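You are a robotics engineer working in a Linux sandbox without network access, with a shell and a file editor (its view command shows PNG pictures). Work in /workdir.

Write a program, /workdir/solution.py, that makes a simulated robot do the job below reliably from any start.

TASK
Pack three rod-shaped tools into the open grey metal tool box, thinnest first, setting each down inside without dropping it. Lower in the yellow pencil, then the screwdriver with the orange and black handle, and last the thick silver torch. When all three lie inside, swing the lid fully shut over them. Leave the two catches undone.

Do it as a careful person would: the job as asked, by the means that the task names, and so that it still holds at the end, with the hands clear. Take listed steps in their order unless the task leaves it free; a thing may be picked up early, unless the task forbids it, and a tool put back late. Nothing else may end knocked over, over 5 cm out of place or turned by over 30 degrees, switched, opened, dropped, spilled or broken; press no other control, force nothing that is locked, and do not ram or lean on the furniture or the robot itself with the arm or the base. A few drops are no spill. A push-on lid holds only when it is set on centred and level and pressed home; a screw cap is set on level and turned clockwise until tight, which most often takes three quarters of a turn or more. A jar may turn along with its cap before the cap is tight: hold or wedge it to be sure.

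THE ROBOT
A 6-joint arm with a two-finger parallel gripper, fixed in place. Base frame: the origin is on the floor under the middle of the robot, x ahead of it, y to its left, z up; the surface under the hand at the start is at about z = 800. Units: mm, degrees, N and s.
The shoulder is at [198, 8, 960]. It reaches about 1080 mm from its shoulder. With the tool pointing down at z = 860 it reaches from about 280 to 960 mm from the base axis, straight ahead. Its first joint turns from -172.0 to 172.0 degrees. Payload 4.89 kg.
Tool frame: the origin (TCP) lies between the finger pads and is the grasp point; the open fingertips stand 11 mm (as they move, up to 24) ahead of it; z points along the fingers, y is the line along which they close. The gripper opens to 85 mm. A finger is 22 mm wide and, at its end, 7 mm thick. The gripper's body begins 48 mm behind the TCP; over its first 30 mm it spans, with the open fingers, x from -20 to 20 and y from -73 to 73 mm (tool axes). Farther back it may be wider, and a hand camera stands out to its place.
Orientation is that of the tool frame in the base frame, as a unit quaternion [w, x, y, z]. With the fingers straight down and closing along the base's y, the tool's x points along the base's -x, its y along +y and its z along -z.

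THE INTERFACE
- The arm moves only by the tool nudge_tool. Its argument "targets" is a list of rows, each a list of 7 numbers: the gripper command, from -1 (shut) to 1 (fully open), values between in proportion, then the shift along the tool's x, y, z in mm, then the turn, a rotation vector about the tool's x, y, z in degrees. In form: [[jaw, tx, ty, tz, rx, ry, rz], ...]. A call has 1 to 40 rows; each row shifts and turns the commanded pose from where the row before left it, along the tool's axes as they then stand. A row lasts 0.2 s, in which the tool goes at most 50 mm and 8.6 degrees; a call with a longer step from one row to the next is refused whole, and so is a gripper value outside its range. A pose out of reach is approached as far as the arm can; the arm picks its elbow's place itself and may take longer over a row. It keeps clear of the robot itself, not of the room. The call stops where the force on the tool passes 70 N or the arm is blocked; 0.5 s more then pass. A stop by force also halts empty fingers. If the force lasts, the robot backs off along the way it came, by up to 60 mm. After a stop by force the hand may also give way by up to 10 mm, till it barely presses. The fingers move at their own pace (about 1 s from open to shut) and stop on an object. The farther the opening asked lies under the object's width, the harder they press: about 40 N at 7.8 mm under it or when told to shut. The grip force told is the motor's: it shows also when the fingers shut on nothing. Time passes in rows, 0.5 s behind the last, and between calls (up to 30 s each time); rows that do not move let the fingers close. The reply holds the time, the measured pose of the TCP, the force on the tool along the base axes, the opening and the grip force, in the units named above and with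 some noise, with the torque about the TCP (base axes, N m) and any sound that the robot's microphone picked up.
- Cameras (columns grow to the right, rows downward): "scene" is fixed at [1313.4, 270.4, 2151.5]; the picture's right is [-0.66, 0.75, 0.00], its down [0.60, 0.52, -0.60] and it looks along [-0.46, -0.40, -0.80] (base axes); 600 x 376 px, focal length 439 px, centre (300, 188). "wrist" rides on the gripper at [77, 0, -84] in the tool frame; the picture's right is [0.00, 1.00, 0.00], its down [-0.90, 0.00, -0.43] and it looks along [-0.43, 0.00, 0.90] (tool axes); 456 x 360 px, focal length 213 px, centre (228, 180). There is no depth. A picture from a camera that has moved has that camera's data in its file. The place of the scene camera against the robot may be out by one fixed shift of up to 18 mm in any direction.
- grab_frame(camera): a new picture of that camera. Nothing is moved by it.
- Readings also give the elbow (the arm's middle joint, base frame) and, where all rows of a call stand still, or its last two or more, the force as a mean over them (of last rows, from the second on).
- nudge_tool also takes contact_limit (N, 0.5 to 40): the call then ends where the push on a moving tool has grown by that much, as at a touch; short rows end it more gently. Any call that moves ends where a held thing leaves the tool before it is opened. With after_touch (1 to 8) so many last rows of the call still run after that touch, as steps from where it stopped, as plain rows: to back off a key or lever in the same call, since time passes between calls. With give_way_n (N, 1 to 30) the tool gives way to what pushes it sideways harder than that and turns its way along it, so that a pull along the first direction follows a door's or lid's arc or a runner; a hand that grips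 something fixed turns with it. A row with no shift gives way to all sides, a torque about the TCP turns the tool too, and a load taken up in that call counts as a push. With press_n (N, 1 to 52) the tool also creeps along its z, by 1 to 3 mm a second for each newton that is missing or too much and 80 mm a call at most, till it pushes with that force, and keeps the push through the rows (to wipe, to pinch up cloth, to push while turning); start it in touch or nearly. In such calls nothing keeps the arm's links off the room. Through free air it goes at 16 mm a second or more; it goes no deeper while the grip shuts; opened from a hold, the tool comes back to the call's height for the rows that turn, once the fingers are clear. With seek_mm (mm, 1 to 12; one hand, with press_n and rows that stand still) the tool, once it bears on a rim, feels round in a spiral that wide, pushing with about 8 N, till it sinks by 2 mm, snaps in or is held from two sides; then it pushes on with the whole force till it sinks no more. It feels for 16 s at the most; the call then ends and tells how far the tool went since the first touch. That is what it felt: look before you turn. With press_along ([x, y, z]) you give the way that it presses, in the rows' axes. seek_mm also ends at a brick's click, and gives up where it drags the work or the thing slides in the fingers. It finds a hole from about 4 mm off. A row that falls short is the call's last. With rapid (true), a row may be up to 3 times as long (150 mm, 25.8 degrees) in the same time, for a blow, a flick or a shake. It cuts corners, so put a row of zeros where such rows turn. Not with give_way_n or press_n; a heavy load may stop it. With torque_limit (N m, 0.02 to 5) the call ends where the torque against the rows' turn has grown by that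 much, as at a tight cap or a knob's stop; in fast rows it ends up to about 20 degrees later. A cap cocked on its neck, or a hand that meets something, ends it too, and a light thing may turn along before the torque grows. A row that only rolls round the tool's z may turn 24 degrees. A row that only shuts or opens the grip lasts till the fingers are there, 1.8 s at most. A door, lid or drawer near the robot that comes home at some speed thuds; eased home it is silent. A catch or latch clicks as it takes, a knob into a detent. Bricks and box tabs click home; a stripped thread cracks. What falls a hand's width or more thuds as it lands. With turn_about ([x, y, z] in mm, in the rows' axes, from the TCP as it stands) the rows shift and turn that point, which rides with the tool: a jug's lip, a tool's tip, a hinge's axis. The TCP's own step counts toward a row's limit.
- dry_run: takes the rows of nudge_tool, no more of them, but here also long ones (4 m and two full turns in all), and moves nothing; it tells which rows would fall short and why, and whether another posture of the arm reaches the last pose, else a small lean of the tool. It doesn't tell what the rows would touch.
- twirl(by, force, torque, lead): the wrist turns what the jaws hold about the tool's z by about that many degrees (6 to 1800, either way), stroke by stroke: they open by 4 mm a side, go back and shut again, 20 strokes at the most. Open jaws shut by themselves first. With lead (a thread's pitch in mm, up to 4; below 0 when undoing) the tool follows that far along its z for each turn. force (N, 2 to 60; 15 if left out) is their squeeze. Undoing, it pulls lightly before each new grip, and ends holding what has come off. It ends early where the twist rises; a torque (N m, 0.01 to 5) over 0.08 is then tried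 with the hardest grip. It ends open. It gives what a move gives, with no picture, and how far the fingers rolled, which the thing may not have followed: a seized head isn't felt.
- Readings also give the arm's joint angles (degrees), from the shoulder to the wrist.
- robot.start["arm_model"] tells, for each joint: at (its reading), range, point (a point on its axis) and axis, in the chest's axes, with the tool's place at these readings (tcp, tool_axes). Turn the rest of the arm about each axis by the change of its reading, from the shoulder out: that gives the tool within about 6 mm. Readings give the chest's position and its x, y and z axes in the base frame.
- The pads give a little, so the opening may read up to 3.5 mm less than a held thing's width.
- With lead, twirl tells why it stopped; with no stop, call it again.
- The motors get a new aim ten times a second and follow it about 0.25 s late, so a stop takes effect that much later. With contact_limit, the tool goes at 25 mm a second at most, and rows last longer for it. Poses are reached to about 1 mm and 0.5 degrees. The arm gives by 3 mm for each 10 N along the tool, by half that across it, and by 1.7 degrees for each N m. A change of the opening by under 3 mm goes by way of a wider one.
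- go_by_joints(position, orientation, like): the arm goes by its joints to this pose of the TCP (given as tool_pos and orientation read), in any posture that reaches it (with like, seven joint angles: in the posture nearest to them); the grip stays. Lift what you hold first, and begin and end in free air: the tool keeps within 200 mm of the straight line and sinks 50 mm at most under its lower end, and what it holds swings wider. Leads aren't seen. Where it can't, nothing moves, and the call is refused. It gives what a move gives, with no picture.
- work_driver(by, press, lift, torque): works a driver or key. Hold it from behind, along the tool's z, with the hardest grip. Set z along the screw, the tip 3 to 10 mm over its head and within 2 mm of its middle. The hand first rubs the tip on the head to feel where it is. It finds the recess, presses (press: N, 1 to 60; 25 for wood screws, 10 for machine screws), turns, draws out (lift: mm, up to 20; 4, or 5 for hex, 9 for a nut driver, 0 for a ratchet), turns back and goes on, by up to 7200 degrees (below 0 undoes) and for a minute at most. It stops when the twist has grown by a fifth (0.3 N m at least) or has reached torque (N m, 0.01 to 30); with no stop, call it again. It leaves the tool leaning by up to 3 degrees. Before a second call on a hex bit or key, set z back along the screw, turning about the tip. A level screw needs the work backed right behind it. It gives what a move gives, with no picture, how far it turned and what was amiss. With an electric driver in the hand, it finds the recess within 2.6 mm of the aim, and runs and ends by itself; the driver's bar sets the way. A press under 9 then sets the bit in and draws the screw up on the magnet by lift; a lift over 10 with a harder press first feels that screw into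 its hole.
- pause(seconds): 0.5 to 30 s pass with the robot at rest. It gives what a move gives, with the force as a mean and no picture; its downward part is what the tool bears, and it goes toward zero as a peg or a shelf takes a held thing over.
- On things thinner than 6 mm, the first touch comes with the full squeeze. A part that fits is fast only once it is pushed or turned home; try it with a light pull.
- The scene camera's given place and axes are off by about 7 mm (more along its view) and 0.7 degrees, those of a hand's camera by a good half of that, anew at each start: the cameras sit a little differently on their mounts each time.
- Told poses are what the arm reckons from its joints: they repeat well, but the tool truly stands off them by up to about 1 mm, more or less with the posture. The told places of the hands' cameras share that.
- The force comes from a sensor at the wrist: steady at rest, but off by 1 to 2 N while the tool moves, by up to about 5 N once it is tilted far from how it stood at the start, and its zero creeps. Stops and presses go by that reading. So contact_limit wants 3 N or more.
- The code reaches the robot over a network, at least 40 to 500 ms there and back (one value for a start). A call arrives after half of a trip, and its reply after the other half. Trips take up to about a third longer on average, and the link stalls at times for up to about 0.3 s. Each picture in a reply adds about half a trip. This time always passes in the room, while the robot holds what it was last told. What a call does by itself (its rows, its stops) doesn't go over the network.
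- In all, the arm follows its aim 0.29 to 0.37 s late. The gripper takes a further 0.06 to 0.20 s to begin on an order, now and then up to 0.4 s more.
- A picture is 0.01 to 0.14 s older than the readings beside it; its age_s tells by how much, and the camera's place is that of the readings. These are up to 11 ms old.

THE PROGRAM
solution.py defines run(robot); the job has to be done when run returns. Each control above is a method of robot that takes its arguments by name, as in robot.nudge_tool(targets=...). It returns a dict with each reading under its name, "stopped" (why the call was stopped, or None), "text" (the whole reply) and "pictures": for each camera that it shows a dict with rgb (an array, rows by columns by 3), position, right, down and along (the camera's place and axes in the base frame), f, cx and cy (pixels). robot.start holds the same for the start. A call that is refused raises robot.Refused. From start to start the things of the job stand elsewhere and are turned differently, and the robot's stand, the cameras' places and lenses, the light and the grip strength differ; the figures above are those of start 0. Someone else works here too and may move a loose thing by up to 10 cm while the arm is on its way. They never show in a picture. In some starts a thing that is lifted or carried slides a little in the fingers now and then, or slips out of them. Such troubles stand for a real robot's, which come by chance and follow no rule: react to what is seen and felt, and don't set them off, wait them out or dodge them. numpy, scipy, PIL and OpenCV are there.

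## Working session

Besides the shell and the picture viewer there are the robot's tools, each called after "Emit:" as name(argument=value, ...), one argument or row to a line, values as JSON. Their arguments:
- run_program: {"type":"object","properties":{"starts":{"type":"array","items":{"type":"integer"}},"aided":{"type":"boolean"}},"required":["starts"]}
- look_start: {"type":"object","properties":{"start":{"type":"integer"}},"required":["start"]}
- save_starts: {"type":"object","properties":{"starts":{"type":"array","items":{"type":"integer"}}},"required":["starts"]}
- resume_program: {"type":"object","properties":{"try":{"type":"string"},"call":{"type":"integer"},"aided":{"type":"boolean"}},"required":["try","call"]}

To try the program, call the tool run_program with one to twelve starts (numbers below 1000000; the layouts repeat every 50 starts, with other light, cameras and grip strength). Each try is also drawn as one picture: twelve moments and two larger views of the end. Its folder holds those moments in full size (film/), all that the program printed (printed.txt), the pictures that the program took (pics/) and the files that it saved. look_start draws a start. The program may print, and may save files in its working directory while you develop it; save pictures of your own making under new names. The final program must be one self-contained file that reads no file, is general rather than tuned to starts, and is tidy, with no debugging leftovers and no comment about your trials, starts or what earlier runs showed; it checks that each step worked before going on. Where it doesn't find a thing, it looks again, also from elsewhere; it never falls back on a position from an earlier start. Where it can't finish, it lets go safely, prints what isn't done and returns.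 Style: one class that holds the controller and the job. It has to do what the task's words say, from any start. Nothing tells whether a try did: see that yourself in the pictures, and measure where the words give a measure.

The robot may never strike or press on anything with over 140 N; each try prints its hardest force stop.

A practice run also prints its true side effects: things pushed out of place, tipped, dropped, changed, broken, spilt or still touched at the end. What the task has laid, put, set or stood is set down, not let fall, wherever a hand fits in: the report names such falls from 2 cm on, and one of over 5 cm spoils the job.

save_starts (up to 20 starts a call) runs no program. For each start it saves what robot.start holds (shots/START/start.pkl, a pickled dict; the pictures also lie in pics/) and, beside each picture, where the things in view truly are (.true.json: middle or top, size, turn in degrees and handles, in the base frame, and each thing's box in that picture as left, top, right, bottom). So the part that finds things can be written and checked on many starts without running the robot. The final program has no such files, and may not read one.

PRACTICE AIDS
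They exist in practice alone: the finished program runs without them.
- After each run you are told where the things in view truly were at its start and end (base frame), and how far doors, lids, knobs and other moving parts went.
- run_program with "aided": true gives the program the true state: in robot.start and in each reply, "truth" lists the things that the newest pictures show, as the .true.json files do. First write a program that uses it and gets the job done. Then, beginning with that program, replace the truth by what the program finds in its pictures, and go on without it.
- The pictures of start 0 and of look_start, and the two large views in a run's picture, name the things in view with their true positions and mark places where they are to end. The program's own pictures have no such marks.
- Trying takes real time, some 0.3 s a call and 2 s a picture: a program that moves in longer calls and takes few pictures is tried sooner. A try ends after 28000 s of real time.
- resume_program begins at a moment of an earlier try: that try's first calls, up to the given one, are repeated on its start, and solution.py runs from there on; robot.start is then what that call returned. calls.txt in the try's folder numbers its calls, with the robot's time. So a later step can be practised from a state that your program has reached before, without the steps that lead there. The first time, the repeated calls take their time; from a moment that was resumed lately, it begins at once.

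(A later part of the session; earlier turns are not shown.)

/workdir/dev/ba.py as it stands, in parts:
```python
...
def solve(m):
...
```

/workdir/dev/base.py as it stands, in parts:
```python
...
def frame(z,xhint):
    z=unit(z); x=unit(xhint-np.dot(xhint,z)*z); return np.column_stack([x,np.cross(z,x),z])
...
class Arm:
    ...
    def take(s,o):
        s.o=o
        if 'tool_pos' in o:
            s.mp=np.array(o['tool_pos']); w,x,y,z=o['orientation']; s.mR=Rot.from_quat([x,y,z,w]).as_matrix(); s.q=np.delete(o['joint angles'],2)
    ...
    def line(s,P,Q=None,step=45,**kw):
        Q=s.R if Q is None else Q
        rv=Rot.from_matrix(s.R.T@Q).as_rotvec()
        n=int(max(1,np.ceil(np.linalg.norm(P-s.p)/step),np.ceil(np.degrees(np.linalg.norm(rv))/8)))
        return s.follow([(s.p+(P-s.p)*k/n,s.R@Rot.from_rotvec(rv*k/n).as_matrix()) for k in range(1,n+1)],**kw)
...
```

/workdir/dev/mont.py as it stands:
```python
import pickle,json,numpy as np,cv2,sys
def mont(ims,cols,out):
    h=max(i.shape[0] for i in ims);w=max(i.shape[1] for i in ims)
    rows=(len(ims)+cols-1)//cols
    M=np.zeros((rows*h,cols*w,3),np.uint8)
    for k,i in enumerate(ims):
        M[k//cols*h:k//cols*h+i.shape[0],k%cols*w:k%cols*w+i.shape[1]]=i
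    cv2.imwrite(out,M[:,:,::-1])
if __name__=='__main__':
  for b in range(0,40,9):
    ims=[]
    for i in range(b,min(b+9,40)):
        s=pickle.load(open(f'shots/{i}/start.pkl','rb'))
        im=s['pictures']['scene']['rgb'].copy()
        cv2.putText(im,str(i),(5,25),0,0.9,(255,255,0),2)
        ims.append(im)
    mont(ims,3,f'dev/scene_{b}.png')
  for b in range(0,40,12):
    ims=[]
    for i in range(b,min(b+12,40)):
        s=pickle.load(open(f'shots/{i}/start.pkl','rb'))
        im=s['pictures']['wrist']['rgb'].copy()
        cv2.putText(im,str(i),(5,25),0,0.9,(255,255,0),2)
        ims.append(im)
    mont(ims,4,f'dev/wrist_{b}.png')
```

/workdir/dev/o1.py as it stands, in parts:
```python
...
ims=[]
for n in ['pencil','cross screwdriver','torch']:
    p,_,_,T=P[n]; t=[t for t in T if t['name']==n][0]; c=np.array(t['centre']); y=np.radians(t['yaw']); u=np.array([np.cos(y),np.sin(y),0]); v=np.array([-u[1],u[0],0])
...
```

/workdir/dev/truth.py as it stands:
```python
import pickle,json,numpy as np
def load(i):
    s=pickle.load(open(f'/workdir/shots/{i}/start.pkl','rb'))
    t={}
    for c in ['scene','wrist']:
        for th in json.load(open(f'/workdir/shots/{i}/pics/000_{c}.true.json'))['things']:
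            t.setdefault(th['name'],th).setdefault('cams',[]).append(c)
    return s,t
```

View /workdir/dev/v.png

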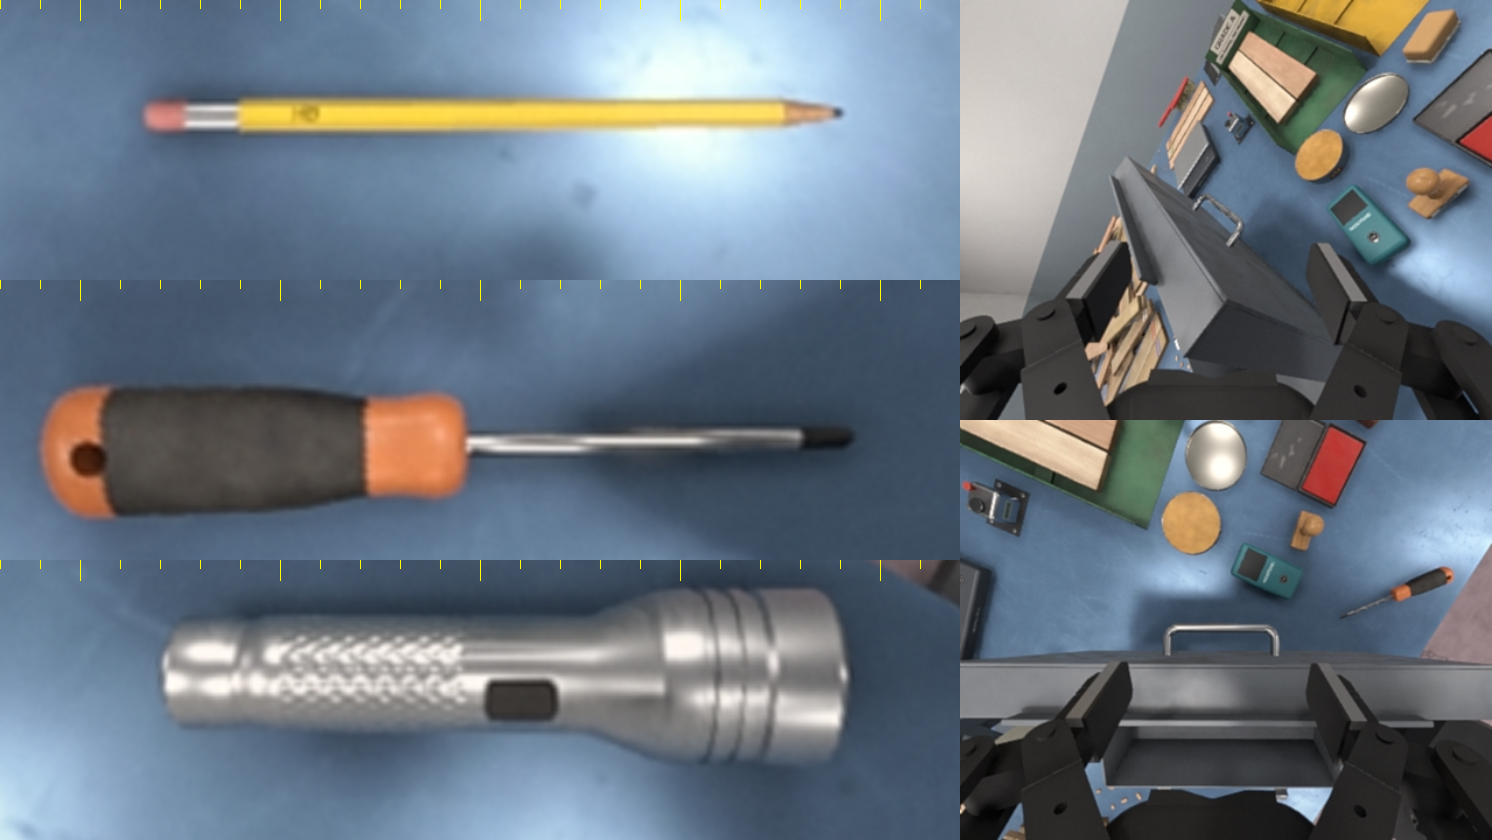

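```bash
cd /workdir; cat > dev/o2.py <<'E'
import pickle,sys,cv2,numpy as np; sys.path.insert(0,'dev')
from scipy.spatial.transform import Rotation as Rot
from truth import load
P=pickle.load(open('runs/008_start6/pics.pkl','rb'))
c=np.array([630,-52,800.]);y=np.radians(-66.7);R=np.array([[np.cos(y),np.sin(y),0],[-np.sin(y),np.cos(y),0],[0,0,1]])
m=np.array([2.185,5.885,-.9,0,.11,-.64])
def ray(k,X,Y):
    p=P[k][0];C=np.column_stack([p['right'],p['down'],p['along']]);o=R@(p['position']+C@m[:3]-c);C=R@C@Rot.from_rotvec(np.radians(m[3:6])).as_matrix()
    d=C@np.array([((X-960+.5)/1.1667-228)/212.8,((Y%420+.5)/1.1667-180)/212.8,1]);return o,d/np.linalg.norm(d)
def tri(rs):
    A=0;b=0
    for o,d in rs: M=np.eye(3)-np.outer(d,d);A=A+M;b=b+M@o
    x=np.linalg.solve(A,b); return x,[round(np.linalg.norm(np.cross(x-o,d)),1) for o,d in rs]
for a,b in [((1209,198),(1168,628)),((1242,225),(1276,628)),((1195,204),(1168,655)),((1231,243),(1276,655))]:
    x,e=tri([ray('handle0',*a),ray('handle1',*b)]);t=np.radians(105); q=x-[101.5,0,130]
    print(x.round(1),np.round([q@[-np.cos(t),0,np.sin(t)],q@[np.sin(t),0,np.cos(t)]],1),e)
def sray(i,X,Y):
    p=load(i)[0]['pictures']['scene'];d=p['along']+p['right']*(X-300)/p['f']+p['down']*(Y-188)/p['f'];return p['position'],d/np.linalg.norm(d)
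print('mast foot',tri([sray(0,449,131),sray(1,46,322),sray(7,247,832-752),sray(13,491,712-376),sray(9,522,133),sray(12,240,447-376)]))
E
python3 dev/o2.py;  python3 -c "
import sys,cv2,numpy as np; sys.path.insert(0,'dev')
from mont import mont
from truth import load
ims=[]
for i in [4,6,8,13,16,5]:
    p=load(i)[0]['pictures']['scene']; im=p['rgb'].copy()
    for z in range(800,2000,100):
        d=np.array([-135,-105,z])-p['position']; u=p['cx']+p['f']*(d@p['right'])/(d@p['along']);v=p['cy']+p['f']*(d@p['down'])/(d@p['along'])
        cv2.circle(im,(int(u),int(v)),2,(255,255,0),-1); cv2.putText(im,str(z//100),(int(u)+3,int(v)),0,.3,(255,255,0))
    ims.append(im)
mont(ims,3,'dev/v.png')"
```

```text
[192.4  62.5 198.6] [89.8 70. ] [np.float64(0.3), np.float64(0.3)]
[196.3 -60.9 212.8] [104.5  70.1] [np.float64(0.1), np.float64(0.1)]
[172.   58.6 221.1] [106.2  44.5] [np.float64(4.7), np.float64(4.7)]
[168.7 -61.1 217. ] [101.5  42.4] [np.float64(2.3), np.float64(2.3)]
mast foot (array([-104.04337751, -155.87909359,  797.52276347]), [np.float64(34.5), np.float64(17.1), np.float64(10.9), np.float64(8.3), np.float64(18.5), np.float64(28.1)])
```

View /workdir/dev/v.png

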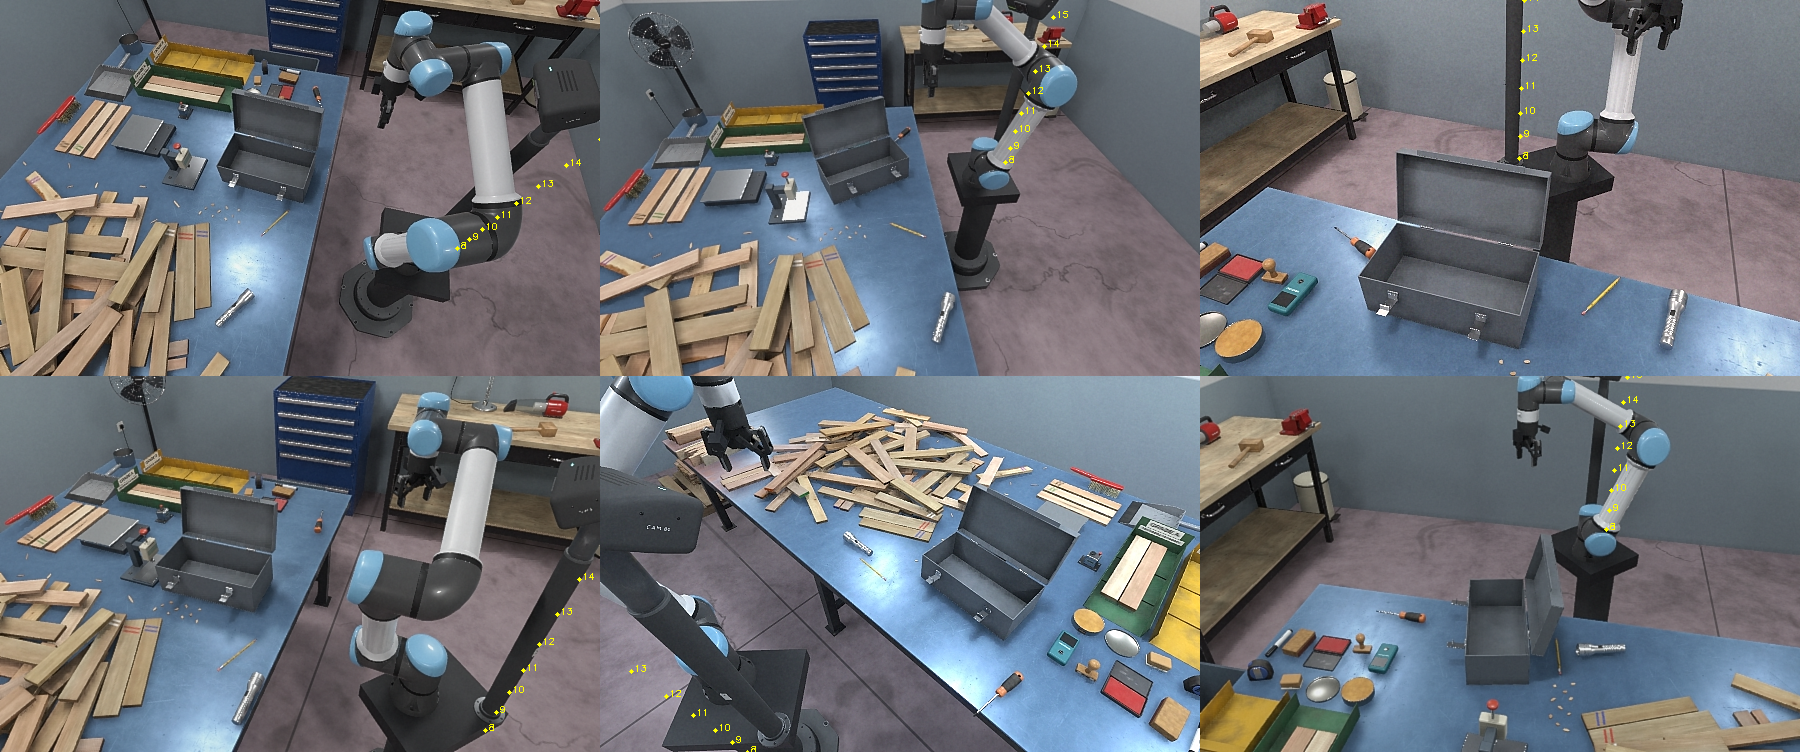

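```bash
mkdir -p /workdir/src; cd /workdir; cat > src/a_head.py <<'E'
"""Pack a pencil, a screwdriver and a torch into a tool box and swing its lid shut.

Lengths are in mm, angles in degrees, poses are 4 x 4 matrices in the base frame.
The box's frame lies on the bench under its middle, x towards the hinge and y along it.
The lid's frame lies on the hinge, x towards the lid's free edge and z out of its top.
A rod's frame lies in the middle of its axis, x towards its point or lens.
"""
import itertools
from types import SimpleNamespace

import cv2
import numpy as np
from scipy import ndimage
from scipy.optimize import least_squares
from scipy.spatial.transform import Rotation

X, Y, Z = np.eye(3)
BENCH = 800.0
CARRY_HEIGHT = BENCH + 260      # above whatever else stands on the bench

# The arm
SHOULDER = np.array([60.0, 0.0, 960.0])
UPPER_ARM, FOREARM, ELBOW_OFFSET, WRIST_OFFSET, WRIST, HAND = 425, 392, 7, 127, 100, 242
JOINT_MIN = np.array([-140, -45, 9, -60, 14, -171])
JOINT_MAX = np.array([115, 105, 160, 267, 166, 171])
FULL_GAP = 85.0
CAMERA_IN_HAND = np.array([[0, -0.9026, -0.4305, 77], [1, 0, 0, 0],
                           [0, -0.4305, 0.9026, -84], [0, 0, 0, 1]])
MAST = [((-140, -195, 0), (-70, -125, 1500)), ((-215, -270, 1500), (5, -50, 1750))]

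# The box
BOX_X, BOX_Y, BOX_Z, WALL, FLOOR = 100.0, 200.0, 130.0, 2.0, 3.0
HINGE_X, LID_OPEN, LID_REACH, LID_DEPTH = 101.5, 105.0, 201.0, 40.0
LIP_REACH, LIP_Y, LIP_THICK = 214.0, 141.0, 5.0
BAR_REACH, BAR_HEIGHT, BAR_Y = 101.5, 68.0, 66.0

# The rods. shape: (x, radius) along the axis. holds: (x, width, cost) of places to grip.
# lane: the place across the box that it should take.
RODS = {
    "pencil": SimpleNamespace(
        height=4.0, shape=[(-86, 4), (86, 4)], lane=30, most_roll=8, tip_height=0.8,
        holds=[(0, 8, 0), (-30, 8, 4), (30, 8, 4), (-58, 8, 10), (58, 8, 10)]),
    "screwdriver": SimpleNamespace(
        height=15.5, shape=[(-102, 15), (-45, 16), (0, 13), (8, 4), (102, 4)], lane=12,
        most_roll=32, tip_height=3.0, holds=[(-52, 31, 0), (-70, 31, 6)]),
    "torch": SimpleNamespace(
        height=19.0, shape=[(-84, 14), (22, 14), (43, 21), (84, 21)], lane=-20,
        most_roll=32, tip_height=4.0, holds=[(-20, 27, 0), (-38, 27, 10)]),
}


def unit(v):
    return v / np.linalg.norm(v, axis=-1, keepdims=True)


def dot(a, b):
    return np.sum(a * b, axis=-1)


def shift(x=0.0, y=0.0, z=0.0):
    """Translations; the arguments may be arrays."""
    offset = np.stack(np.broadcast_arrays(x, y, z), axis=-1)
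    pose = np.tile(np.eye(4), offset.shape[:-1] + (1, 1))
    pose[..., :3, 3] = offset
    return pose


def turn(axis, degrees):
    """Rotations about an axis through the origin; the angle may be an array."""
    angles = np.radians(degrees)
    pose = shift(np.zeros(np.shape(angles)))
    pose[..., :3, :3] = Rotation.from_rotvec(np.multiply.outer(angles, axis)).as_matrix()
    return pose


def apply(pose, points):
    """Points (..., n, 3) carried by poses (..., 4, 4)."""
    return points @ np.swapaxes(pose[..., :3, :3], -1, -2) + pose[..., None, :3, 3]


def between(start, end, count):
    """Poses on the straight way from start to end, the start left out."""
    parts = np.arange(1, count + 1)[:, None] / count
    swing = Rotation.from_matrix(start[:3, :3].T @ end[:3, :3]).as_rotvec()
    poses = shift(*(start[:3, 3] + parts * (end[:3, 3] - start[:3, 3])).T)
    poses[:, :3, :3] = start[:3, :3] @ Rotation.from_rotvec(parts * swing).as_matrix()
    return poses


def apart(a, b):
    """Distance and angle between two poses."""
    cosine = (np.trace(a[:3, :3].T @ b[:3, :3]) - 1) / 2
    return np.linalg.norm(a[:3, 3] - b[:3, 3]), np.degrees(np.arccos(np.clip(cosine, -1, 1)))


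def grid(*choices):
    """Every combination of the choices, as one array per choice."""
    return np.array(list(itertools.product(*choices)), float).T


def over(value, limit):
    return np.maximum(value - limit, 0)


class ToolPacker:
    """The controller and the job."""

E
cat > src/b_model.py <<'E'
    # ------------------------------------------------------------------ arm model

    @staticmethod
    def forward(joints):
        """Tool poses for joint angles (n, 6), and balls (n, m, 4) that cover the arm's links."""
        q1, q2, q3, q4, q5, q6 = np.radians(joints).T[..., None]
        ahead, left = np.cos(q1) * X + np.sin(q1) * Y, np.cos(q1) * Y - np.sin(q1) * X
        elbow = SHOULDER + ELBOW_OFFSET * left + UPPER_ARM * (np.sin(q2) * ahead + np.cos(q2) * Z)
        wrist1 = elbow + FOREARM * (np.sin(q2 + q3) * ahead + np.cos(q2 + q3) * Z)
        wrist2 = wrist1 + WRIST_OFFSET * left
        link = np.cos(q2 + q3 - q4) * ahead - np.sin(q2 + q3 - q4) * Z
        wrist3 = wrist2 + WRIST * link
        z = np.cos(q5) * left - np.sin(q5) * np.cross(link, left)
        x = np.sin(q6) * np.cross(link, z) - np.cos(q6) * link
        poses = shift(*(wrist3 + HAND * z).T)
        poses[:, :3, :3] = np.stack([x, np.cross(z, x), z], axis=-1)
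        links = [(SHOULDER + 138 * left, elbow + 131 * left, 62, 6), (elbow, elbow + 70 * left, 62, 2),
                 (elbow, wrist1, 47, 10), (wrist1 - 18 * left, wrist2, 48, 4),
                 (wrist2 - 18 * link, wrist3, 48, 4), (wrist3 - 18 * z, wrist3 + 20 * z, 48, 2)]
        balls = [np.c_[a + part * (b - a), np.full(len(a), radius)]
                 for a, b, radius, count in links for part in np.linspace(0, 1, count)]
        return poses, np.stack(balls, axis=1)

    @staticmethod
    def inverse(poses):
        """Joint angles (..., 6) with the elbow up; NaN for a pose that is out of reach."""
        x, z = poses[..., :3, 0], poses[..., :3, 2]
        wrist3 = poses[..., :3, 3] - HAND * z - SHOULDER
        with np.errstate(invalid="ignore", divide="ignore"):
            q1 = np.arctan2(wrist3[..., 1], wrist3[..., 0]) - np.arcsin(
                (ELBOW_OFFSET + WRIST_OFFSET) / np.hypot(wrist3[..., 0], wrist3[..., 1]))
            cos1, sin1 = np.cos(q1)[..., None], np.sin(q1)[..., None]
            ahead, left = cos1 * X + sin1 * Y, cos1 * Y - sin1 * X
            link = unit(np.cross(z, left))
            wrist1 = wrist3 - WRIST * link
            out, up = dot(wrist1, ahead), wrist1[..., 2]
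            q3 = np.arccos((out ** 2 + up ** 2 - UPPER_ARM ** 2 - FOREARM ** 2) / (2 * UPPER_ARM * FOREARM))
            q2 = np.arctan2(out, up) - np.arctan2(FOREARM * np.sin(q3), UPPER_ARM + FOREARM * np.cos(q3))
            q4 = q2 + q3 - np.arctan2(-link[..., 2], dot(link, ahead))
            q6 = np.arctan2(dot(x, np.cross(link, z)), -dot(x, link))
            joints = np.degrees(np.stack([q1, q2, q3, q4, np.arccos(dot(z, left)), q6], axis=-1))
            joints[..., 3] = (joints[..., 3] + 76) % 360 - 76
            joints[~np.all((joints > JOINT_MIN) & (joints < JOINT_MAX), axis=-1)] = np.nan
        return joints

    @staticmethod
    def strain(joints):
        """A cost for postures that are stretched, folded or near a joint's end."""
        cost = (over(28, joints[..., 2]) + over(joints[..., 2], 145) + over(abs(joints[..., 4] - 90), 55)
                + over(abs(joints[..., 5]), 155))
        return np.where(np.isnan(cost), np.inf, cost)

    @staticmethod
    def fingertip(gap):
        """How far the fingertips stand ahead of the TCP; they swing on links."""
        return np.sqrt(57.0 ** 2 - (gap / 2 - 5) ** 2) - 32.5

    def hand(self, gap, fingers=True):
        """Balls (x, y, z, radius) in the tool's frame that cover the hand."""
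        y, tip = gap / 2, self.fingertip(gap)
        knuckle = np.array([0, min(57 + 0.15 * gap, 63), -62 - 0.31 * gap, 9])
        joint = np.array([0, y + 26, tip - 49, 11])
        side = [knuckle, joint, (knuckle + joint) / 2, (0, 12, -68, 19), (0, 24, -86, 19)]
        if fingers:
            side += [(x, y + 4, tip - 4, 4) for x in (-7, 0, 7)]
            side += [(x, y + 7, tip - back, 7.5) for x in (-4, 4) for back in (15, 25, 35)]
            side += [(x, y + 7, tip - 45, 10) for x in (-9, 9)]
        middle = [(0, 0, z, 43) for z in (-125, -155, -188)]
        middle += [(-43, 0, -90, 21), (-43, 0, -108, 21), (81, 0, -100, 23), (52, 0, -116, 12)]
        return np.vstack([side, np.array(side) * (1, -1, 1, 1), middle])

    @staticmethod
    def rod_balls(name, pose):
        """Balls that cover a rod at a pose."""
        xs, radii = np.array(RODS[name].shape, float).T
        along = np.linspace(xs[0] + radii[0] / 2, xs[-1] - radii[-1] / 2, 16)
        return np.c_[apply(pose, np.outer(along, X)), np.interp(along, xs, radii)]

    def lid_pose(self, angle):
        return self.box @ shift(HINGE_X, 0, BOX_Z) @ turn(Y, angle) @ turn(Z, 180)

    def box_blocks(self):
        """The box's walls and catches as blocks: (pose, lower corner, upper corner)."""
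        x, y, z = BOX_X, BOX_Y, BOX_Z
        corners = [((-x, -y, 0), (WALL - x, y, z)), ((x - WALL, -y, 0), (x + 3, y, z + 3)),
                   ((-x, -y, 0), (x, WALL - y, z)), ((-x, y - WALL, 0), (x, y, z)),
                   ((-x - 68, -126, 72), (-x, -92, 112)), ((-x - 68, 92, 72), (-x, 126, 112))]
        return [(self.box, *pair) for pair in corners]

    def lid_blocks(self, angle):
        corners = [((0, -BOX_Y, 0), (LID_REACH, BOX_Y, LID_DEPTH)),
                   ((0, -LIP_Y, 0), (LIP_REACH, LIP_Y, LIP_THICK)),
                   ((BAR_REACH - 6, -BAR_Y, 0), (BAR_REACH + 6, BAR_Y, BAR_HEIGHT + 5))]
        return [(self.lid_pose(angle), *pair) for pair in corners]

    def rod_blocks(self, but=None):
        blocks = []
        for name, pose in self.rods.items():
            if name != but:
                blocks += [(pose, (x0, -max(r0, r1), -max(r0, r1)), (x1, max(r0, r1), max(r0, r1)))
                           for (x0, r0), (x1, r1) in itertools.pairwise(RODS[name].shape)]
        return blocks

    def obstacles(self, lid=True):
        blocks = [(np.eye(4), *pair) for pair in MAST]
        if self.box is not None:
            blocks += self.box_blocks() + (self.lid_blocks(self.lid_angle) if lid else [])
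        return blocks

    @staticmethod
    def distance(balls, blocks):
        """The least distance from balls (..., m, 4) to the blocks; below 0 where they overlap."""
        least = np.full(balls.shape[:-2], 1000.0)
        for pose, low, high in blocks:
            local = apply(np.linalg.inv(pose), balls[..., :3])
            outside = np.maximum(np.maximum(low - local, local - high), 0)
            least = np.minimum(least, np.min(np.sqrt(dot(outside, outside)) - balls[..., 3], axis=-1))
        return least

    @staticmethod
    def carried(poses, balls):
        """Balls of the tool's frame at the given tool poses."""
        centres = apply(poses, balls[:, :3])
        return np.concatenate([centres, np.broadcast_to(balls[:, 3:], centres.shape[:-1] + (1,))], axis=-1)

    def clearance(self, joints, body, blocks):
        """The room that the arm and the balls of body have in postures (n, 6); -1 if unreachable."""
        room = np.full(len(joints), -1.0)
        valid = ~np.isnan(joints[:, 0])
        if valid.any():
            poses, links = self.forward(joints[valid])
            body = self.carried(poses, body)
            bulky = np.concatenate([links, body[:, body[0, :, 3] > 21.5]], axis=1)
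            stand = [(np.eye(4), SHOULDER - (75, 75, 900), SHOULDER + 75)]
            room[valid] = np.min([self.distance(np.concatenate([links, body], axis=1), blocks),
                                  self.distance(body, stand),
                                  np.min(bulky[..., 2] - bulky[..., 3], axis=1) - BENCH], axis=0)
        return room

    def passage(self, poses, body, blocks):
        """The room along a string of tool poses; -1 if the arm cannot follow it smoothly."""
        joints = self.inverse(poses)
        if not np.all(abs(np.diff(joints, axis=0)) < 40):
            return -1.0
        return self.clearance(joints, body, blocks).min()

E
cat > src/c_plan.py <<'E'
    # ------------------------------------------------------------------ planning

    def route(self, start, goal, body):
        """Postures that lead from start to goal through free air, or None."""
        blocks = self.obstacles()
        ends = np.array([start, goal])
        end_poses = self.forward(ends)[0]
        end_room = self.clearance(ends, body, blocks)
        nodes, sides = list(ends), ([0], [1])
        for side, pose, end, other in zip(sides, end_poses, ends, ends[::-1]):
            rise, pull = grid((0, 70, 150, 230, 310), (0, 90, 200))
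            inward = unit((SHOULDER - pose[:3, 3]) * (1, 1, 0))
            lift = np.maximum(CARRY_HEIGHT + 10 + rise - pose[2, 3], 0.3 * rise)
            raised = self.inverse(shift(pull * inward[0], pull * inward[1], lift) @ pose)
            raised[:, 5] = end[5]
            raised = np.vstack([raised, np.c_[raised[:, :5], np.full(len(raised), other[5])]])
            for joints in raised[self.clearance(raised, body, blocks) > 25]:
                side.append(len(nodes))
                nodes.append(joints)
        known = {}

        def is_free(a, b):
            if (a, b) not in known:
                joints = np.linspace(nodes[a], nodes[b], 2 + int(effort(a, b) / 20))
                places = self.forward(joints)[0][:, None, :3, 3]
                offsets = places - end_poses[:, :3, 3]
                lowest = np.min(end_poses[:, 2, 3] - 12 + np.hypot(offsets[..., 0], offsets[..., 1]), axis=1)
                needed = np.min(end_room - 3 + 0.1 * np.linalg.norm(offsets, axis=-1), axis=1)
                known[a, b] = (np.all(places[:, 0, 2] > np.minimum(lowest, CARRY_HEIGHT)) and
                               np.all(self.clearance(joints, body, blocks) > np.clip(needed, 2, 28)))
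            return known[a, b]

        def effort(a, b):
            return np.linalg.norm((nodes[a] - nodes[b]) * (14, 12, 9, 5, 5, 2))

        ways = [list(itertools.pairwise(dict.fromkeys((0, a, b, 1) if b != 1 else (0, a, 1))))
                for a, b in itertools.product(*sides)]
        for way in sorted(ways, key=lambda legs: sum(effort(*leg) + 20 for leg in legs)):
            if all(is_free(*leg) for leg in sorted(way, key=lambda leg: 0 not in leg and 1 not in leg)):
                return [nodes[b] for _, b in way]
        return None

    def way_out(self, pose, body, blocks, lengths):
        """The best pose to draw back to along a straight line, and the room on that line."""
        inward = unit((SHOULDER - pose[:3, 3]) * (1, 1, 0))
        back = -pose[:3, 2]
        best, best_score, best_room = None, -np.inf, -1.0
        headings = [back, Z, back + Z, back + 0.4 * inward, Z + 0.3 * inward]
        headings += [back + 0.4 * side * self.box[:3, axis] for side in (1, -1) for axis in (0, 1)]
        for rank, heading in enumerate(unit(np.array(headings))):
            for length in lengths if heading[2] > 0.45 else []:
                end = shift(*(length * heading)) @ pose
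                room = self.passage(np.vstack([[pose], between(pose, end, 10)]), body, blocks)
                score = min(room, 20) - 0.3 * rank + 0.03 * length - 0.1 * self.strain(self.inverse(end))
                if score > best_score:
                    best, best_score, best_room = end, score, room
            if best_room > 20:
                break
        return best, best_room

    def grasp_poses(self, name, rod, along, width, roll, pitch, flip):
        """Tool poses that pinch a rod, rolled about its axis and pitched about the closing line."""
        facing = turn(X, 180 + roll) @ turn(Z, 180 * flip) @ turn(Y, pitch)
        roll, pitch = np.radians(abs(roll)), np.radians(abs(pitch))
        depth = (RODS[name].height - RODS[name].tip_height - (width / 2 + 8) * np.sin(roll)) / np.cos(roll)
        corner = np.where(pitch > 0, np.minimum(11 * np.sin(pitch), 11), 0)
        beyond = (depth - corner) / np.cos(pitch)
        aside = np.minimum(beyond, 0) * 0
        return rod @ shift(along) @ facing @ shift(aside, 0, beyond - self.fingertip(width))

    def grasps(self, name):
        """Ways to pick a rod up from where it lies, best first."""
        spec, rod = RODS[name], self.rods[name]
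        rolls = [r for r in range(-32, 33, 8) if abs(r) <= spec.most_roll]
        hold, roll, pitch, flip = grid(range(len(spec.holds)), rolls, range(-60, 61, 10), (0, 1))
        along, width, cost = np.array(spec.holds, float)[hold.astype(int)].T
        poses = self.grasp_poses(name, rod, along, width, roll, pitch, flip)
        joints = self.inverse(poses)
        gap = width[0] + 24
        blocks = self.obstacles() + self.rod_blocks(but=name)
        room = self.clearance(joints, self.hand(gap), blocks)
        cost = (cost + abs(roll) * (0.3 + 6 / spec.most_roll) + 0.35 * abs(pitch) + over(abs(pitch), 30)
                + self.strain(joints) + 1.5 * over(25, room) + 0.01 * abs(joints[:, 5]))
        for i in np.argsort(np.where(room > 4, cost, np.inf))[:min(40, np.sum(room > 4))]:
            in_hand = np.linalg.inv(poses[i]) @ rod
            body = np.vstack([self.hand(gap), self.rod_balls(name, in_hand)])
            hover, way_room = self.way_out(poses[i], body, blocks, (130, 90))
            if way_room > min(room[i] - 3, 12):
                yield SimpleNamespace(pose=poses[i], hover=hover, in_hand=in_hand, width=width[i], gap=gap,
                                      info=(along[i], roll[i], pitch[i], flip[i], round(room[i]), round(way_room), round(cost[i])))

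    def placings(self, name, in_hand, width):
        """Ways to lay the held rod on the floor of the box, best first."""
        spec = RODS[name]
        x, y, yaw, end, roll = grid(range(-48, 49, 12), range(-100, 101, 20), (-12, 0, 12), (90, 270),
                                    range(-24, 25, 8))
        closing = in_hand[1, :3]
        level = -np.degrees(np.arctan(closing[2] / closing[1]))
        rods = self.box @ shift(x, y, FLOOR + spec.height) @ turn(Z, yaw + end)
        poses = rods @ turn(X, level + roll) @ np.linalg.inv(in_hand)
        joints = self.inverse(poses)
        cost = (self.strain(joints) + 0.1 * abs(x - spec.lane) + 0.1 * abs(yaw) + 0.25 * abs(roll)
                + (0.04 * (100 - abs(y)) if name != "torch" else 0))
        keep = np.isfinite(cost)
        rods, poses, joints, cost = rods[keep], poses[keep], joints[keep], cost[keep]
        hand, rod = self.hand(width + 16), self.rod_balls(name, in_hand)
        body, blocks = np.vstack([hand, rod]), self.obstacles()
        room = self.clearance(joints, body, blocks)
        spare = self.distance(self.carried(poses, body), self.rod_blocks(but=name))
        cost += 1.5 * over(24, room) + 2 * over(10, spare) + 30 * (spare < 0)
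        for i in np.argsort(np.where(room > 4, cost, np.inf))[:min(30, np.sum(room > 4))]:
            rise = BOX_Z + 45 - (poses[i][2, 3] - BENCH - self.fingertip(width))
            hover, way_room = self.way_out(poses[i], body, blocks, (rise + 25,))
            if way_room > min(room[i] - 3, 12):
                j = np.flatnonzero(keep)[i]
                yield SimpleNamespace(pose=poses[i], hover=hover, rod=rods[i],
                                      info=(x[j], y[j], yaw[j], roll[j], round(room[i]), round(spare[i]), round(way_room), round(cost[i])))

E
cat > dev/plan_test.py <<'E'
import sys,time; sys.path.insert(0,'/workdir/dev')
from truth import load
exec(''.join(open(f'/workdir/src/{n}.py').read() for n in ['a_head','b_model','c_plan']))
def world(i):
    s,t=load(i); P=ToolPacker(); L=t['tool box lid']; ax=np.array(L['axis']); c=t['tool box']['centre']
    yaw=np.degrees(np.arctan2(ax[1],ax[0]))-90
    P.box=shift(c[0],c[1],800)@turn(Z,yaw); P.lid_angle=105; P.rods={}
    for n,m in [('pencil','pencil'),('screwdriver','cross screwdriver'),('torch','torch')]:
        P.rods[n]=shift(*t[m]['centre'][:2],800+RODS[n].height)@turn(Z,t[m]['yaw'])
    return s,t,P
if __name__=='__main__':
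  for i in map(int,sys.argv[1:]) if len(sys.argv)>1 else range(50):
    s,t,P=world(i); q=np.delete(s['joint angles'],2); out=f'{i:2d}'; t0=time.time()
    for n in RODS:
        done=False
        for k,g in enumerate(P.grasps(n)):
            r1=P.route(q,P.inverse(g.hover),P.hand(85))
            if r1 is None: out+=' (r1)'; continue
            for p in itertools.islice(P.placings(n,g.in_hand,g.width),3):
                r2=P.route(r1[-1],P.inverse(p.hover),np.vstack([P.hand(g.width),P.rod_balls(n,g.in_hand)]))
                if r2: done=True; break
                out+=' (r2)'
            if done or k>4: break
            out+=' (p)'
        f=lambda z:','.join(str(int(v)) for v in z)
        if done: P.rods[n]=p.rod; q=r2[-1]; out+=f' | {f(g.info)} > {f(p.info)}'
        else: out+=' | FAIL'
    print(out,f'{time.time()-t0:.0f}s',flush=True)
E
python3 dev/plan_test.py
```

```text
 0 | 0,0,0,1,93,78,0 > 0,-80,0,0,28,279,28,4 | -52,0,0,0,91,75,0 > 12,60,12,0,24,17,24,3 | -20,0,0,0,98,98,0 > -24,0,0,-16,27,2,27,21 1s
 1 | 0,0,0,0,82,43,0 > 0,-80,0,0,28,205,28,4 | -52,0,0,0,77,77,1 > 12,60,12,0,24,17,24,3 | -20,0,0,0,96,96,1 > -24,0,0,-16,27,2,27,21 1s
 2 (r1) (r1) (r1) (r1) (r1) (r1) (r1) (r1) (r1) (r1) (r1) (r1) (r1) (r1) (r1) (r1) (r1) (r1) (r1) (r1) (r1) (r1) (r1) (r1) (r1) (r1) (r1) (r1) (r1) (r1) (r1) (r1) (r1) (r1) (r1) (r1) (r1) (r1) (r1) (r1) | FAIL (r1) (r1) (r1) (r1) (r1) (r1) (r1) (r1) (r1) (r1) (r1) (r1) (r1) (r1) (r1) (r1) (r1) (r1) (r1) (r1) (r1) (r1) (r1) (r1) (r1) (r1) (r1) (r1) (r1) (r1) (r1) (r1) (r1) (r1) (r1) (r1) (r1) (r1) (r1) (r1) | FAIL (r1) (r1) (r1) (r1) (r1) (r1) (r1) (r1) (r1) (r1) (r1) (r1) (r1) (r1) (r1) (r1) (r1) (r1) (r1) (r1) (r1) (r1) (r1) (r1) (r1) (r1) (r1) (r1) (r1) (r1) (r1) (r1) (r1) (r1) (r1) (r1) (r1) (r1) (r1) (r1) | FAIL 9s
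 3 (p) | 0,0,20,1,30,30,8 > 24,80,-12,-16,7,162,7,33 (p) (p) (p) (p) (p) | FAIL (p) (p) (p) (p) (p) | FAIL 4s
 4 | -30,0,0,1,29,29,5 > 12,-80,0,8,28,409,23,5 | -52,0,-30,0,52,52,11 > -12,-40,12,-8,26,2,26,24 | -20,0,0,0,98,98,0 > 36,80,12,24,26,14,26,13 1s
 5 (r1) (r1) (r1) (r1) (r1) (r1) (r1) (r1) (r1) (r1) (r1) (r1) (r1) (r1) (r1) (r1) (r1) (r1) | FAIL | -52,0,0,1,44,44,0 > 12,-60,0,8,26,147,21,4 | -20,0,0,1,30,22,1 > -24,60,-12,0,8,8,8,30 4s
 6 | 0,0,0,1,98,93,1 > 0,-80,0,0,28,174,28,4 | -52,0,0,0,86,32,1 > 12,60,12,0,24,17,24,3 | -20,0,0,0,98,98,0 > -36,40,12,16,16,5,16,28 1s
 7 | 0,0,0,0,98,98,1 > 24,-80,12,-16,26,200,26,7 | -52,0,0,0,58,52,0 > 36,60,12,24,23,34,23,13 | -20,0,0,1,98,98,0 > -24,-60,12,0,8,9,8,28 1s
 8 (p) (p) (p) (p) (p) | FAIL (p) (p) (p) (p) (p) | FAIL (p) (p) (p) (p) (p) | FAIL 5s
 9 | 0,0,0,0,27,27,1 > 0,-80,0,0,28,194,28,4 | -52,0,-20,0,72,72,7 > 12,60,12,8,24,17,22,5 | -20,0,0,0,98,98,1 > 48,-100,-12,24,5,9,5,44 1s
10 | 0,0,0,1,40,27,1 > 0,-80,0,0,28,106,28,4 | -52,0,0,0,35,35,1 > 24,60,12,8,26,28,24,6 | -20,0,0,0,33,22,1 > -48,-80,0,24,10,9,10,31 1s
11 (p) | 0,0,30,0,46,46,11 > 24,60,0,16,10,264,10,27 | -52,16,0,0,91,91,8 > 0,-60,12,-24,6,24,6,37 | -20,0,-20,0,37,29,8 > 12,-80,-12,24,4,-21,4,132 2s
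12 (r1) (r1) (r1) (r1) (r1) (r1) (r1) (r1) (r1) (r1) (r1) (r1) (r1) (r1) (r1) (r1) (r1) (r1) (r1) (r1) (r1) (r1) (r1) (r1) (r1) (r1) (r1) (r1) (r1) (r1) (r1) (r1) (r1) (r1) (r1) (r1) (r1) (r1) (r1) (r1) | FAIL | FAIL (r1) (r1) (r1) (r1) (r1) (r1) (r1) (r1) (r1) (r1) (r1) (r1) (r1) (r1) (r1) (r1) (r1) (r1) (r1) (r1) (r1) (r1) (r1) (r1) (r1) (r1) (r1) (r1) (r1) (r1) (r1) (r1) (r1) (r1) (r1) (r1) (r1) (r1) (r1) (r1) | FAIL 5s
13 | 0,0,0,0,57,57,1 > 0,-80,0,0,24,373,24,4 | -52,0,-10,1,89,89,4 > 36,-20,12,16,27,8,24,15 | -20,0,0,0,98,98,1 > -48,-80,0,24,10,9,10,31 1s
14 | 0,0,0,0,75,75,0 > 0,-80,0,0,28,149,28,4 (r1) (r1) (r1) (r1) (r1) (r1) | FAIL | -20,0,0,0,80,80,0 > -12,80,-12,8,23,12,23,5 1s
15 (r1) (r1) (r1) (r1) (r1) (r1) (r1) (r1) (r1) (r1) (r1) (r1) (r1) (r1) (r1) (r1) (r1) (r1) (r1) (r1) (r1) (r1) (r1) (r1) (r1) (r1) (r1) (r1) (r1) (r1) (r1) (r1) (r1) (r1) (r1) (r1) (r1) (r1) (r1) (r1) | FAIL | -52,0,0,1,49,49,1 > 12,-60,0,8,26,197,21,4 | -20,0,0,1,40,32,1 > -24,60,-12,0,8,8,8,30 7s
16 | 0,0,0,0,44,25,1 > 0,80,0,0,28,305,18,4 | -52,0,0,0,98,98,0 > 24,-40,0,-16,26,17,23,8 | -20,0,0,1,98,98,1 > 48,60,12,24,14,1,14,47 1s
17 | 0,0,0,0,98,98,1 > 0,-80,0,0,28,212,28,4 | -52,24,0,0,58,58,13 > 12,60,12,0,24,17,24,3 | -20,0,0,0,98,98,0 > -24,0,0,-16,27,2,27,21 1s
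18 | 0,0,20,1,55,38,8 > 12,80,-12,0,24,345,24,4 | -52,0,0,1,98,98,1 > -12,-20,12,0,25,7,25,13 | -20,0,0,0,98,98,1 > 48,40,-12,-24,14,3,14,43 1s
19 | 0,0,0,1,28,28,1 > 0,-80,0,0,28,323,28,4 | -52,0,0,0,80,72,1 > 12,60,12,0,24,17,24,13 | -20,0,0,1,48,48,0 > -24,0,0,-16,27,2,27,21 1s
20 (r1) (r1) (r1) (r1) (r1) (r1) (r1) (r1) (r1) (r1) (r1) (r1) (r1) (r1) (r1) (r1) (r1) (r1) (r1) (r1) (r1) (r1) (r1) (r1) (r1) (r1) (r1) (r1) (r1) (r1) (r1) (r1) (r1) (r1) (r1) (r1) (r1) (r1) (r1) (r1) | FAIL (r1) (r1) (r1) (r1) (r1) (r1) (r1) (r1) (r1) (r1) (r1) (r1) (r1) (r1) (r1) (r1) (r1) (r1) (r1) (r1) (r1) (r1) (r1) (r1) (r1) (r1) (r1) (r1) (r1) | FAIL (r1) (r1) (r1) (r1) (r1) (r1) (r1) (r1) (r1) (r1) (r1) (r1) (r1) (r1) (r1) (r1) (r1) (r1) (r1) (r1) (r1) (r1) (r1) (r1) (r1) (r1) (r1) (r1) (r1) (r1) (r1) (r1) (r1) (r1) (r1) (r1) (r1) (r1) (r1) (r1) | FAIL 8s
21 (r1) (r1) (r1) (r1) (r1) (r1) (r1) (r1) (r1) (r1) (r1) (r1) (r1) (r1) (r1) (r1) (r1) (r1) (r1) (r1) (r1) (r2) (r2) (r2) | FAIL | -52,0,10,0,26,25,11 > 12,60,0,-8,26,134,21,4 | -20,0,0,0,36,28,0 > -24,-100,12,0,8,11,8,26 3s
22 | 0,0,-10,0,30,22,4 > 12,-80,0,-8,28,367,23,5 | -52,0,0,0,98,98,1 > 24,60,12,8,27,17,24,6 | -20,0,0,1,91,85,0 > -36,40,12,8,8,14,8,29 1s
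23 (r1) (r1) (r1) (r1) | FAIL | -52,0,-40,0,30,30,24 > 12,60,0,8,25,130,25,4 | -20,0,20,1,52,52,8 > -12,-80,0,-8,24,5,24,13 1s
24 | 0,0,0,1,95,73,1 > 0,-80,0,0,28,294,28,4 | -52,0,0,0,98,98,0 > 12,60,12,0,24,17,24,3 | -20,0,0,1,90,33,0 > -24,0,0,-16,27,2,27,21 1s
25 (r1) (r1) (r1) (r1) (r1) (r1) (r1) (r1) (r1) (r1) (r1) (r1) (r1) (r1) (r1) (r1) (r1) (r1) (r1) (r1) (r1) (r1) (r1) (r1) (r1) (r1) (r1) (r1) (r1) (r1) (r1) (r1) (r1) (r1) (r1) (r1) (r1) (r1) (r1) (r1) | FAIL (r1) (r1) (r1) (r1) (r1) (r1) (r1) (r1) (r1) (r1) (r1) (r1) (r1) (r1) (r1) (r1) (r1) (r1) (r1) (r1) (r1) (r1) (r1) (r1) (r1) | FAIL (r1) (r1) (r1) (r1) (r1) (r1) (r1) (r1) (r1) (r1) (r1) (r1) (r1) (r1) (r1) (r1) (r1) (r1) (r1) (r1) (r1) (r1) (r1) (r1) (r1) (r1) (r1) (r1) (r1) (r1) (r1) (r1) (r1) (r1) (r1) (r1) (r1) (r1) (r1) (r1) | FAIL 8s
26 | 0,0,0,1,34,34,0 > 24,-60,0,-16,28,370,28,6 | -52,0,-30,0,52,52,11 > -12,-60,12,-8,23,7,23,15 | -20,0,0,1,98,98,1 > 48,60,12,24,14,10,14,29 1s
27 | 0,0,0,0,37,28,0 > 0,-80,0,0,27,126,27,4 | -52,0,0,1,23,23,3 > 24,20,12,8,27,14,24,8 | -20,24,30,0,26,26,23 > -36,0,12,8,18,4,18,27 2s
28 | 0,0,10,1,33,29,4 > 0,-80,0,0,27,339,22,4 | -52,0,0,1,98,98,5 > 24,20,12,8,27,14,24,8 | -20,0,-20,0,73,73,7 > 12,-40,12,8,25,-6,23,68 1s
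29 | 0,0,0,0,62,62,0 > 0,-80,0,0,28,137,28,4 (r2) | -52,0,30,1,28,28,11 > 12,80,12,-8,16,8,16,20 | -20,0,0,0,98,98,0 > -48,-80,0,24,10,9,10,31 1s
30 | 0,0,-20,0,24,24,9 > 0,-80,0,0,28,323,28,4 | -52,0,0,1,98,98,1 > 24,20,12,8,27,14,24,8 | -20,0,0,0,58,58,0 > -48,0,0,24,10,9,10,31 1s
31 | 0,0,0,0,30,30,1 > 24,-60,0,16,28,332,28,6 | -52,0,-30,0,52,52,11 > -12,-60,12,-8,24,7,24,14 | -20,0,0,1,98,98,0 > 48,60,12,24,14,10,14,29 1s
32 | 0,0,0,0,98,97,0 > 0,-80,0,0,28,342,28,4 | -52,0,0,1,86,80,1 > 24,20,12,8,27,14,24,8 | -20,0,0,0,98,98,1 > -48,-20,0,24,10,9,10,31 1s
33 | 0,0,0,0,40,39,0 > 12,-80,12,-8,26,236,25,6 | -52,0,-20,0,31,31,7 > 24,80,12,-16,16,12,16,20 | -20,0,0,0,98,74,0 > -36,-80,0,16,14,9,14,23 1s
34 | -30,0,10,0,23,23,11 > 12,80,-12,0,27,311,27,4 | -52,0,0,1,86,77,0 > 12,-20,-12,0,25,11,25,4 | -20,0,0,1,98,98,0 > -36,60,-12,-16,20,4,20,24 1s
35 | 0,0,0,1,98,98,0 > 0,80,0,0,28,334,28,4 | -52,0,0,1,55,55,0 > 24,-20,-12,-8,27,14,24,8 | -20,0,0,0,98,98,0 > -48,20,0,-24,10,9,10,31 1s
36 | 0,0,0,1,98,98,1 > 0,-80,0,0,28,199,28,4 | -52,0,0,1,98,98,1 > 24,20,12,8,27,14,24,8 | -20,0,0,0,98,98,1 > -48,0,0,24,10,9,10,31 1s
37 | 0,0,0,1,98,98,1 > 0,80,0,0,28,353,28,4 | -52,-24,-20,0,74,74,20 > 12,-60,-12,-8,23,17,22,6 | -20,0,0,1,98,98,0 > 48,100,12,-24,5,9,5,44 1s
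38 (p) (p) (p) (p) (p) | FAIL (p) (p) (p) (p) (p) | FAIL (p) (p) (p) (p) (p) | FAIL 5s
39 | 0,0,-10,0,36,23,4 > 12,-80,0,-8,28,281,23,5 | -52,0,-10,1,27,25,4 > 48,0,12,24,23,17,23,17 | -20,0,0,1,98,98,1 > -36,-60,-12,16,10,10,10,28 1s
40 | 0,0,-20,0,25,19,8 > 12,-80,12,0,24,211,24,4 | -52,0,0,1,70,62,1 > 12,20,12,0,25,11,25,4 | -20,0,0,1,89,83,0 > -36,-60,12,16,20,4,20,24 1s
41 | 0,0,-20,1,28,28,7 > 12,-80,12,0,24,384,24,4 | -52,0,0,1,84,81,0 > 12,20,12,0,25,11,25,4 | -20,0,0,0,95,95,1 > -36,-80,12,16,20,8,20,16 1s
42 | 0,0,0,1,74,74,0 > 12,-80,0,8,26,254,23,5 | -52,0,0,0,33,22,1 > 36,60,12,24,23,28,23,13 | -20,0,0,1,98,98,0 > -36,-60,-12,16,10,10,10,28 1s
43 | 0,8,-10,0,9,9,37 > 0,-80,0,0,28,310,28,4 | -52,0,0,0,98,98,0 > 12,60,12,0,24,17,24,3 | -20,0,10,1,26,26,4 > -36,40,12,16,18,5,18,27 1s
44 | 0,0,0,0,76,31,0 > 0,-80,0,0,28,342,28,4 | -52,0,0,0,98,98,0 > 12,60,12,0,24,17,24,3 | -20,0,0,1,98,98,1 > -24,0,0,-16,27,2,27,21 1s
45 | 0,0,0,1,44,44,1 > 0,80,0,0,28,227,28,4 | -52,0,0,1,98,98,0 > 24,-20,-12,-8,27,14,24,8 (p) (p) | -20,0,10,0,98,98,4 > -36,40,12,-24,18,1,17,35 1s
46 | 0,0,0,1,34,34,1 > 0,-80,0,0,28,149,28,4 | -52,-8,0,0,36,30,4 > 24,60,12,8,27,28,24,6 | -20,0,0,0,98,98,1 > -48,-60,0,24,10,9,10,31 1s
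47 | 0,0,0,1,98,98,1 > 0,-80,0,0,28,234,28,4 | -52,0,0,0,98,98,0 > 24,40,0,16,26,17,26,8 | -20,0,-10,0,27,27,4 > -48,-100,-12,24,8,10,8,34 1s
48 | -30,0,-30,1,44,44,15 > 0,80,12,-8,25,332,25,7 | -52,0,-10,0,89,89,4 > -12,-60,0,8,26,14,21,6 | -20,0,0,0,98,98,1 > 36,0,0,-24,22,3,22,28 1s
49 (p) (p) (r1) (p) (r1) (r1) | FAIL (p) (p) (p) (p) (p) | FAIL (p) (p) (p) (p) (p) | FAIL 5s
```

```bash
cd /workdir; cat > dev/o3.py <<'E'
import sys,cv2,numpy as np; sys.path.insert(0,'dev')
from mont import mont
from truth import load
import itertools
ims=[]
def pr(p,X):
    d=np.array(X)-p['position']; z=d@p['along']; return (p['cx']+p['f']*(d@p['right'])/z,p['cy']+p['f']*(d@p['down'])/z,z)
L=[]
for i in range(60):
    s=load(i)[0]; p=s['pictures']['scene']; u,v,z=pr(p,[-105,-160,1600])
    if z>100 and 10<u<590 and 10<v<366: L.append((i,round(z)))
    if s['joint angles'][0]<-90 or s['joint angles'][0]>60: print(i,s['joint angles'])
print(L)
for i,_ in L[:6]:
    p=load(i)[0]['pictures']['scene']; im=(255*(p['rgb']/255)**.7).astype('uint8')
    for z in range(800,1800,100):
        u,v,_=pr(p,[-110,-165,z]); cv2.circle(im,(int(u),int(v)),2,(255,255,0),-1); cv2.putText(im,str(z//100),(int(u)+3,int(v)),0,.3,(255,255,0))
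    C=list(itertools.product((-175,-45),(-250,-80),(1560,1680)))
    for a,b in itertools.combinations(C,2):
        if sum(x!=y for x,y in zip(a,b))==1: cv2.line(im,tuple(int(k) for k in pr(p,a)[:2]),tuple(int(k) for k in pr(p,b)[:2]),(255,0,0))
    ims.append(im)
mont(ims,3,'dev/v.png')
E
python3 dev/o3.py
```

```text
2 [-95.8, 10.2, 0.0, 55.1, 65.3, 90.0, -95.8]
3 [67.2, -13.3, 0.0, 77.8, 64.6, 90.0, 67.1]
12 [-99.4, 7.1, 0.0, 58.9, 65.8, 90.0, -99.4]
21 [-91.2, -0.4, 0.0, 66.8, 66.3, 90.0, -91.1]
25 [-107.0, 12.8, 0.0, 51.9, 64.8, 90.0, -107.1]
37 [-90.1, -3.5, 0.0, 69.8, 66.3, 90.0, -90.0]
58 [-113.4, 13.2, 0.0, 51.4, 64.6, 90.0, -113.4]
[(23, 2656), (29, 1228), (49, 728), (52, 1077)]
```

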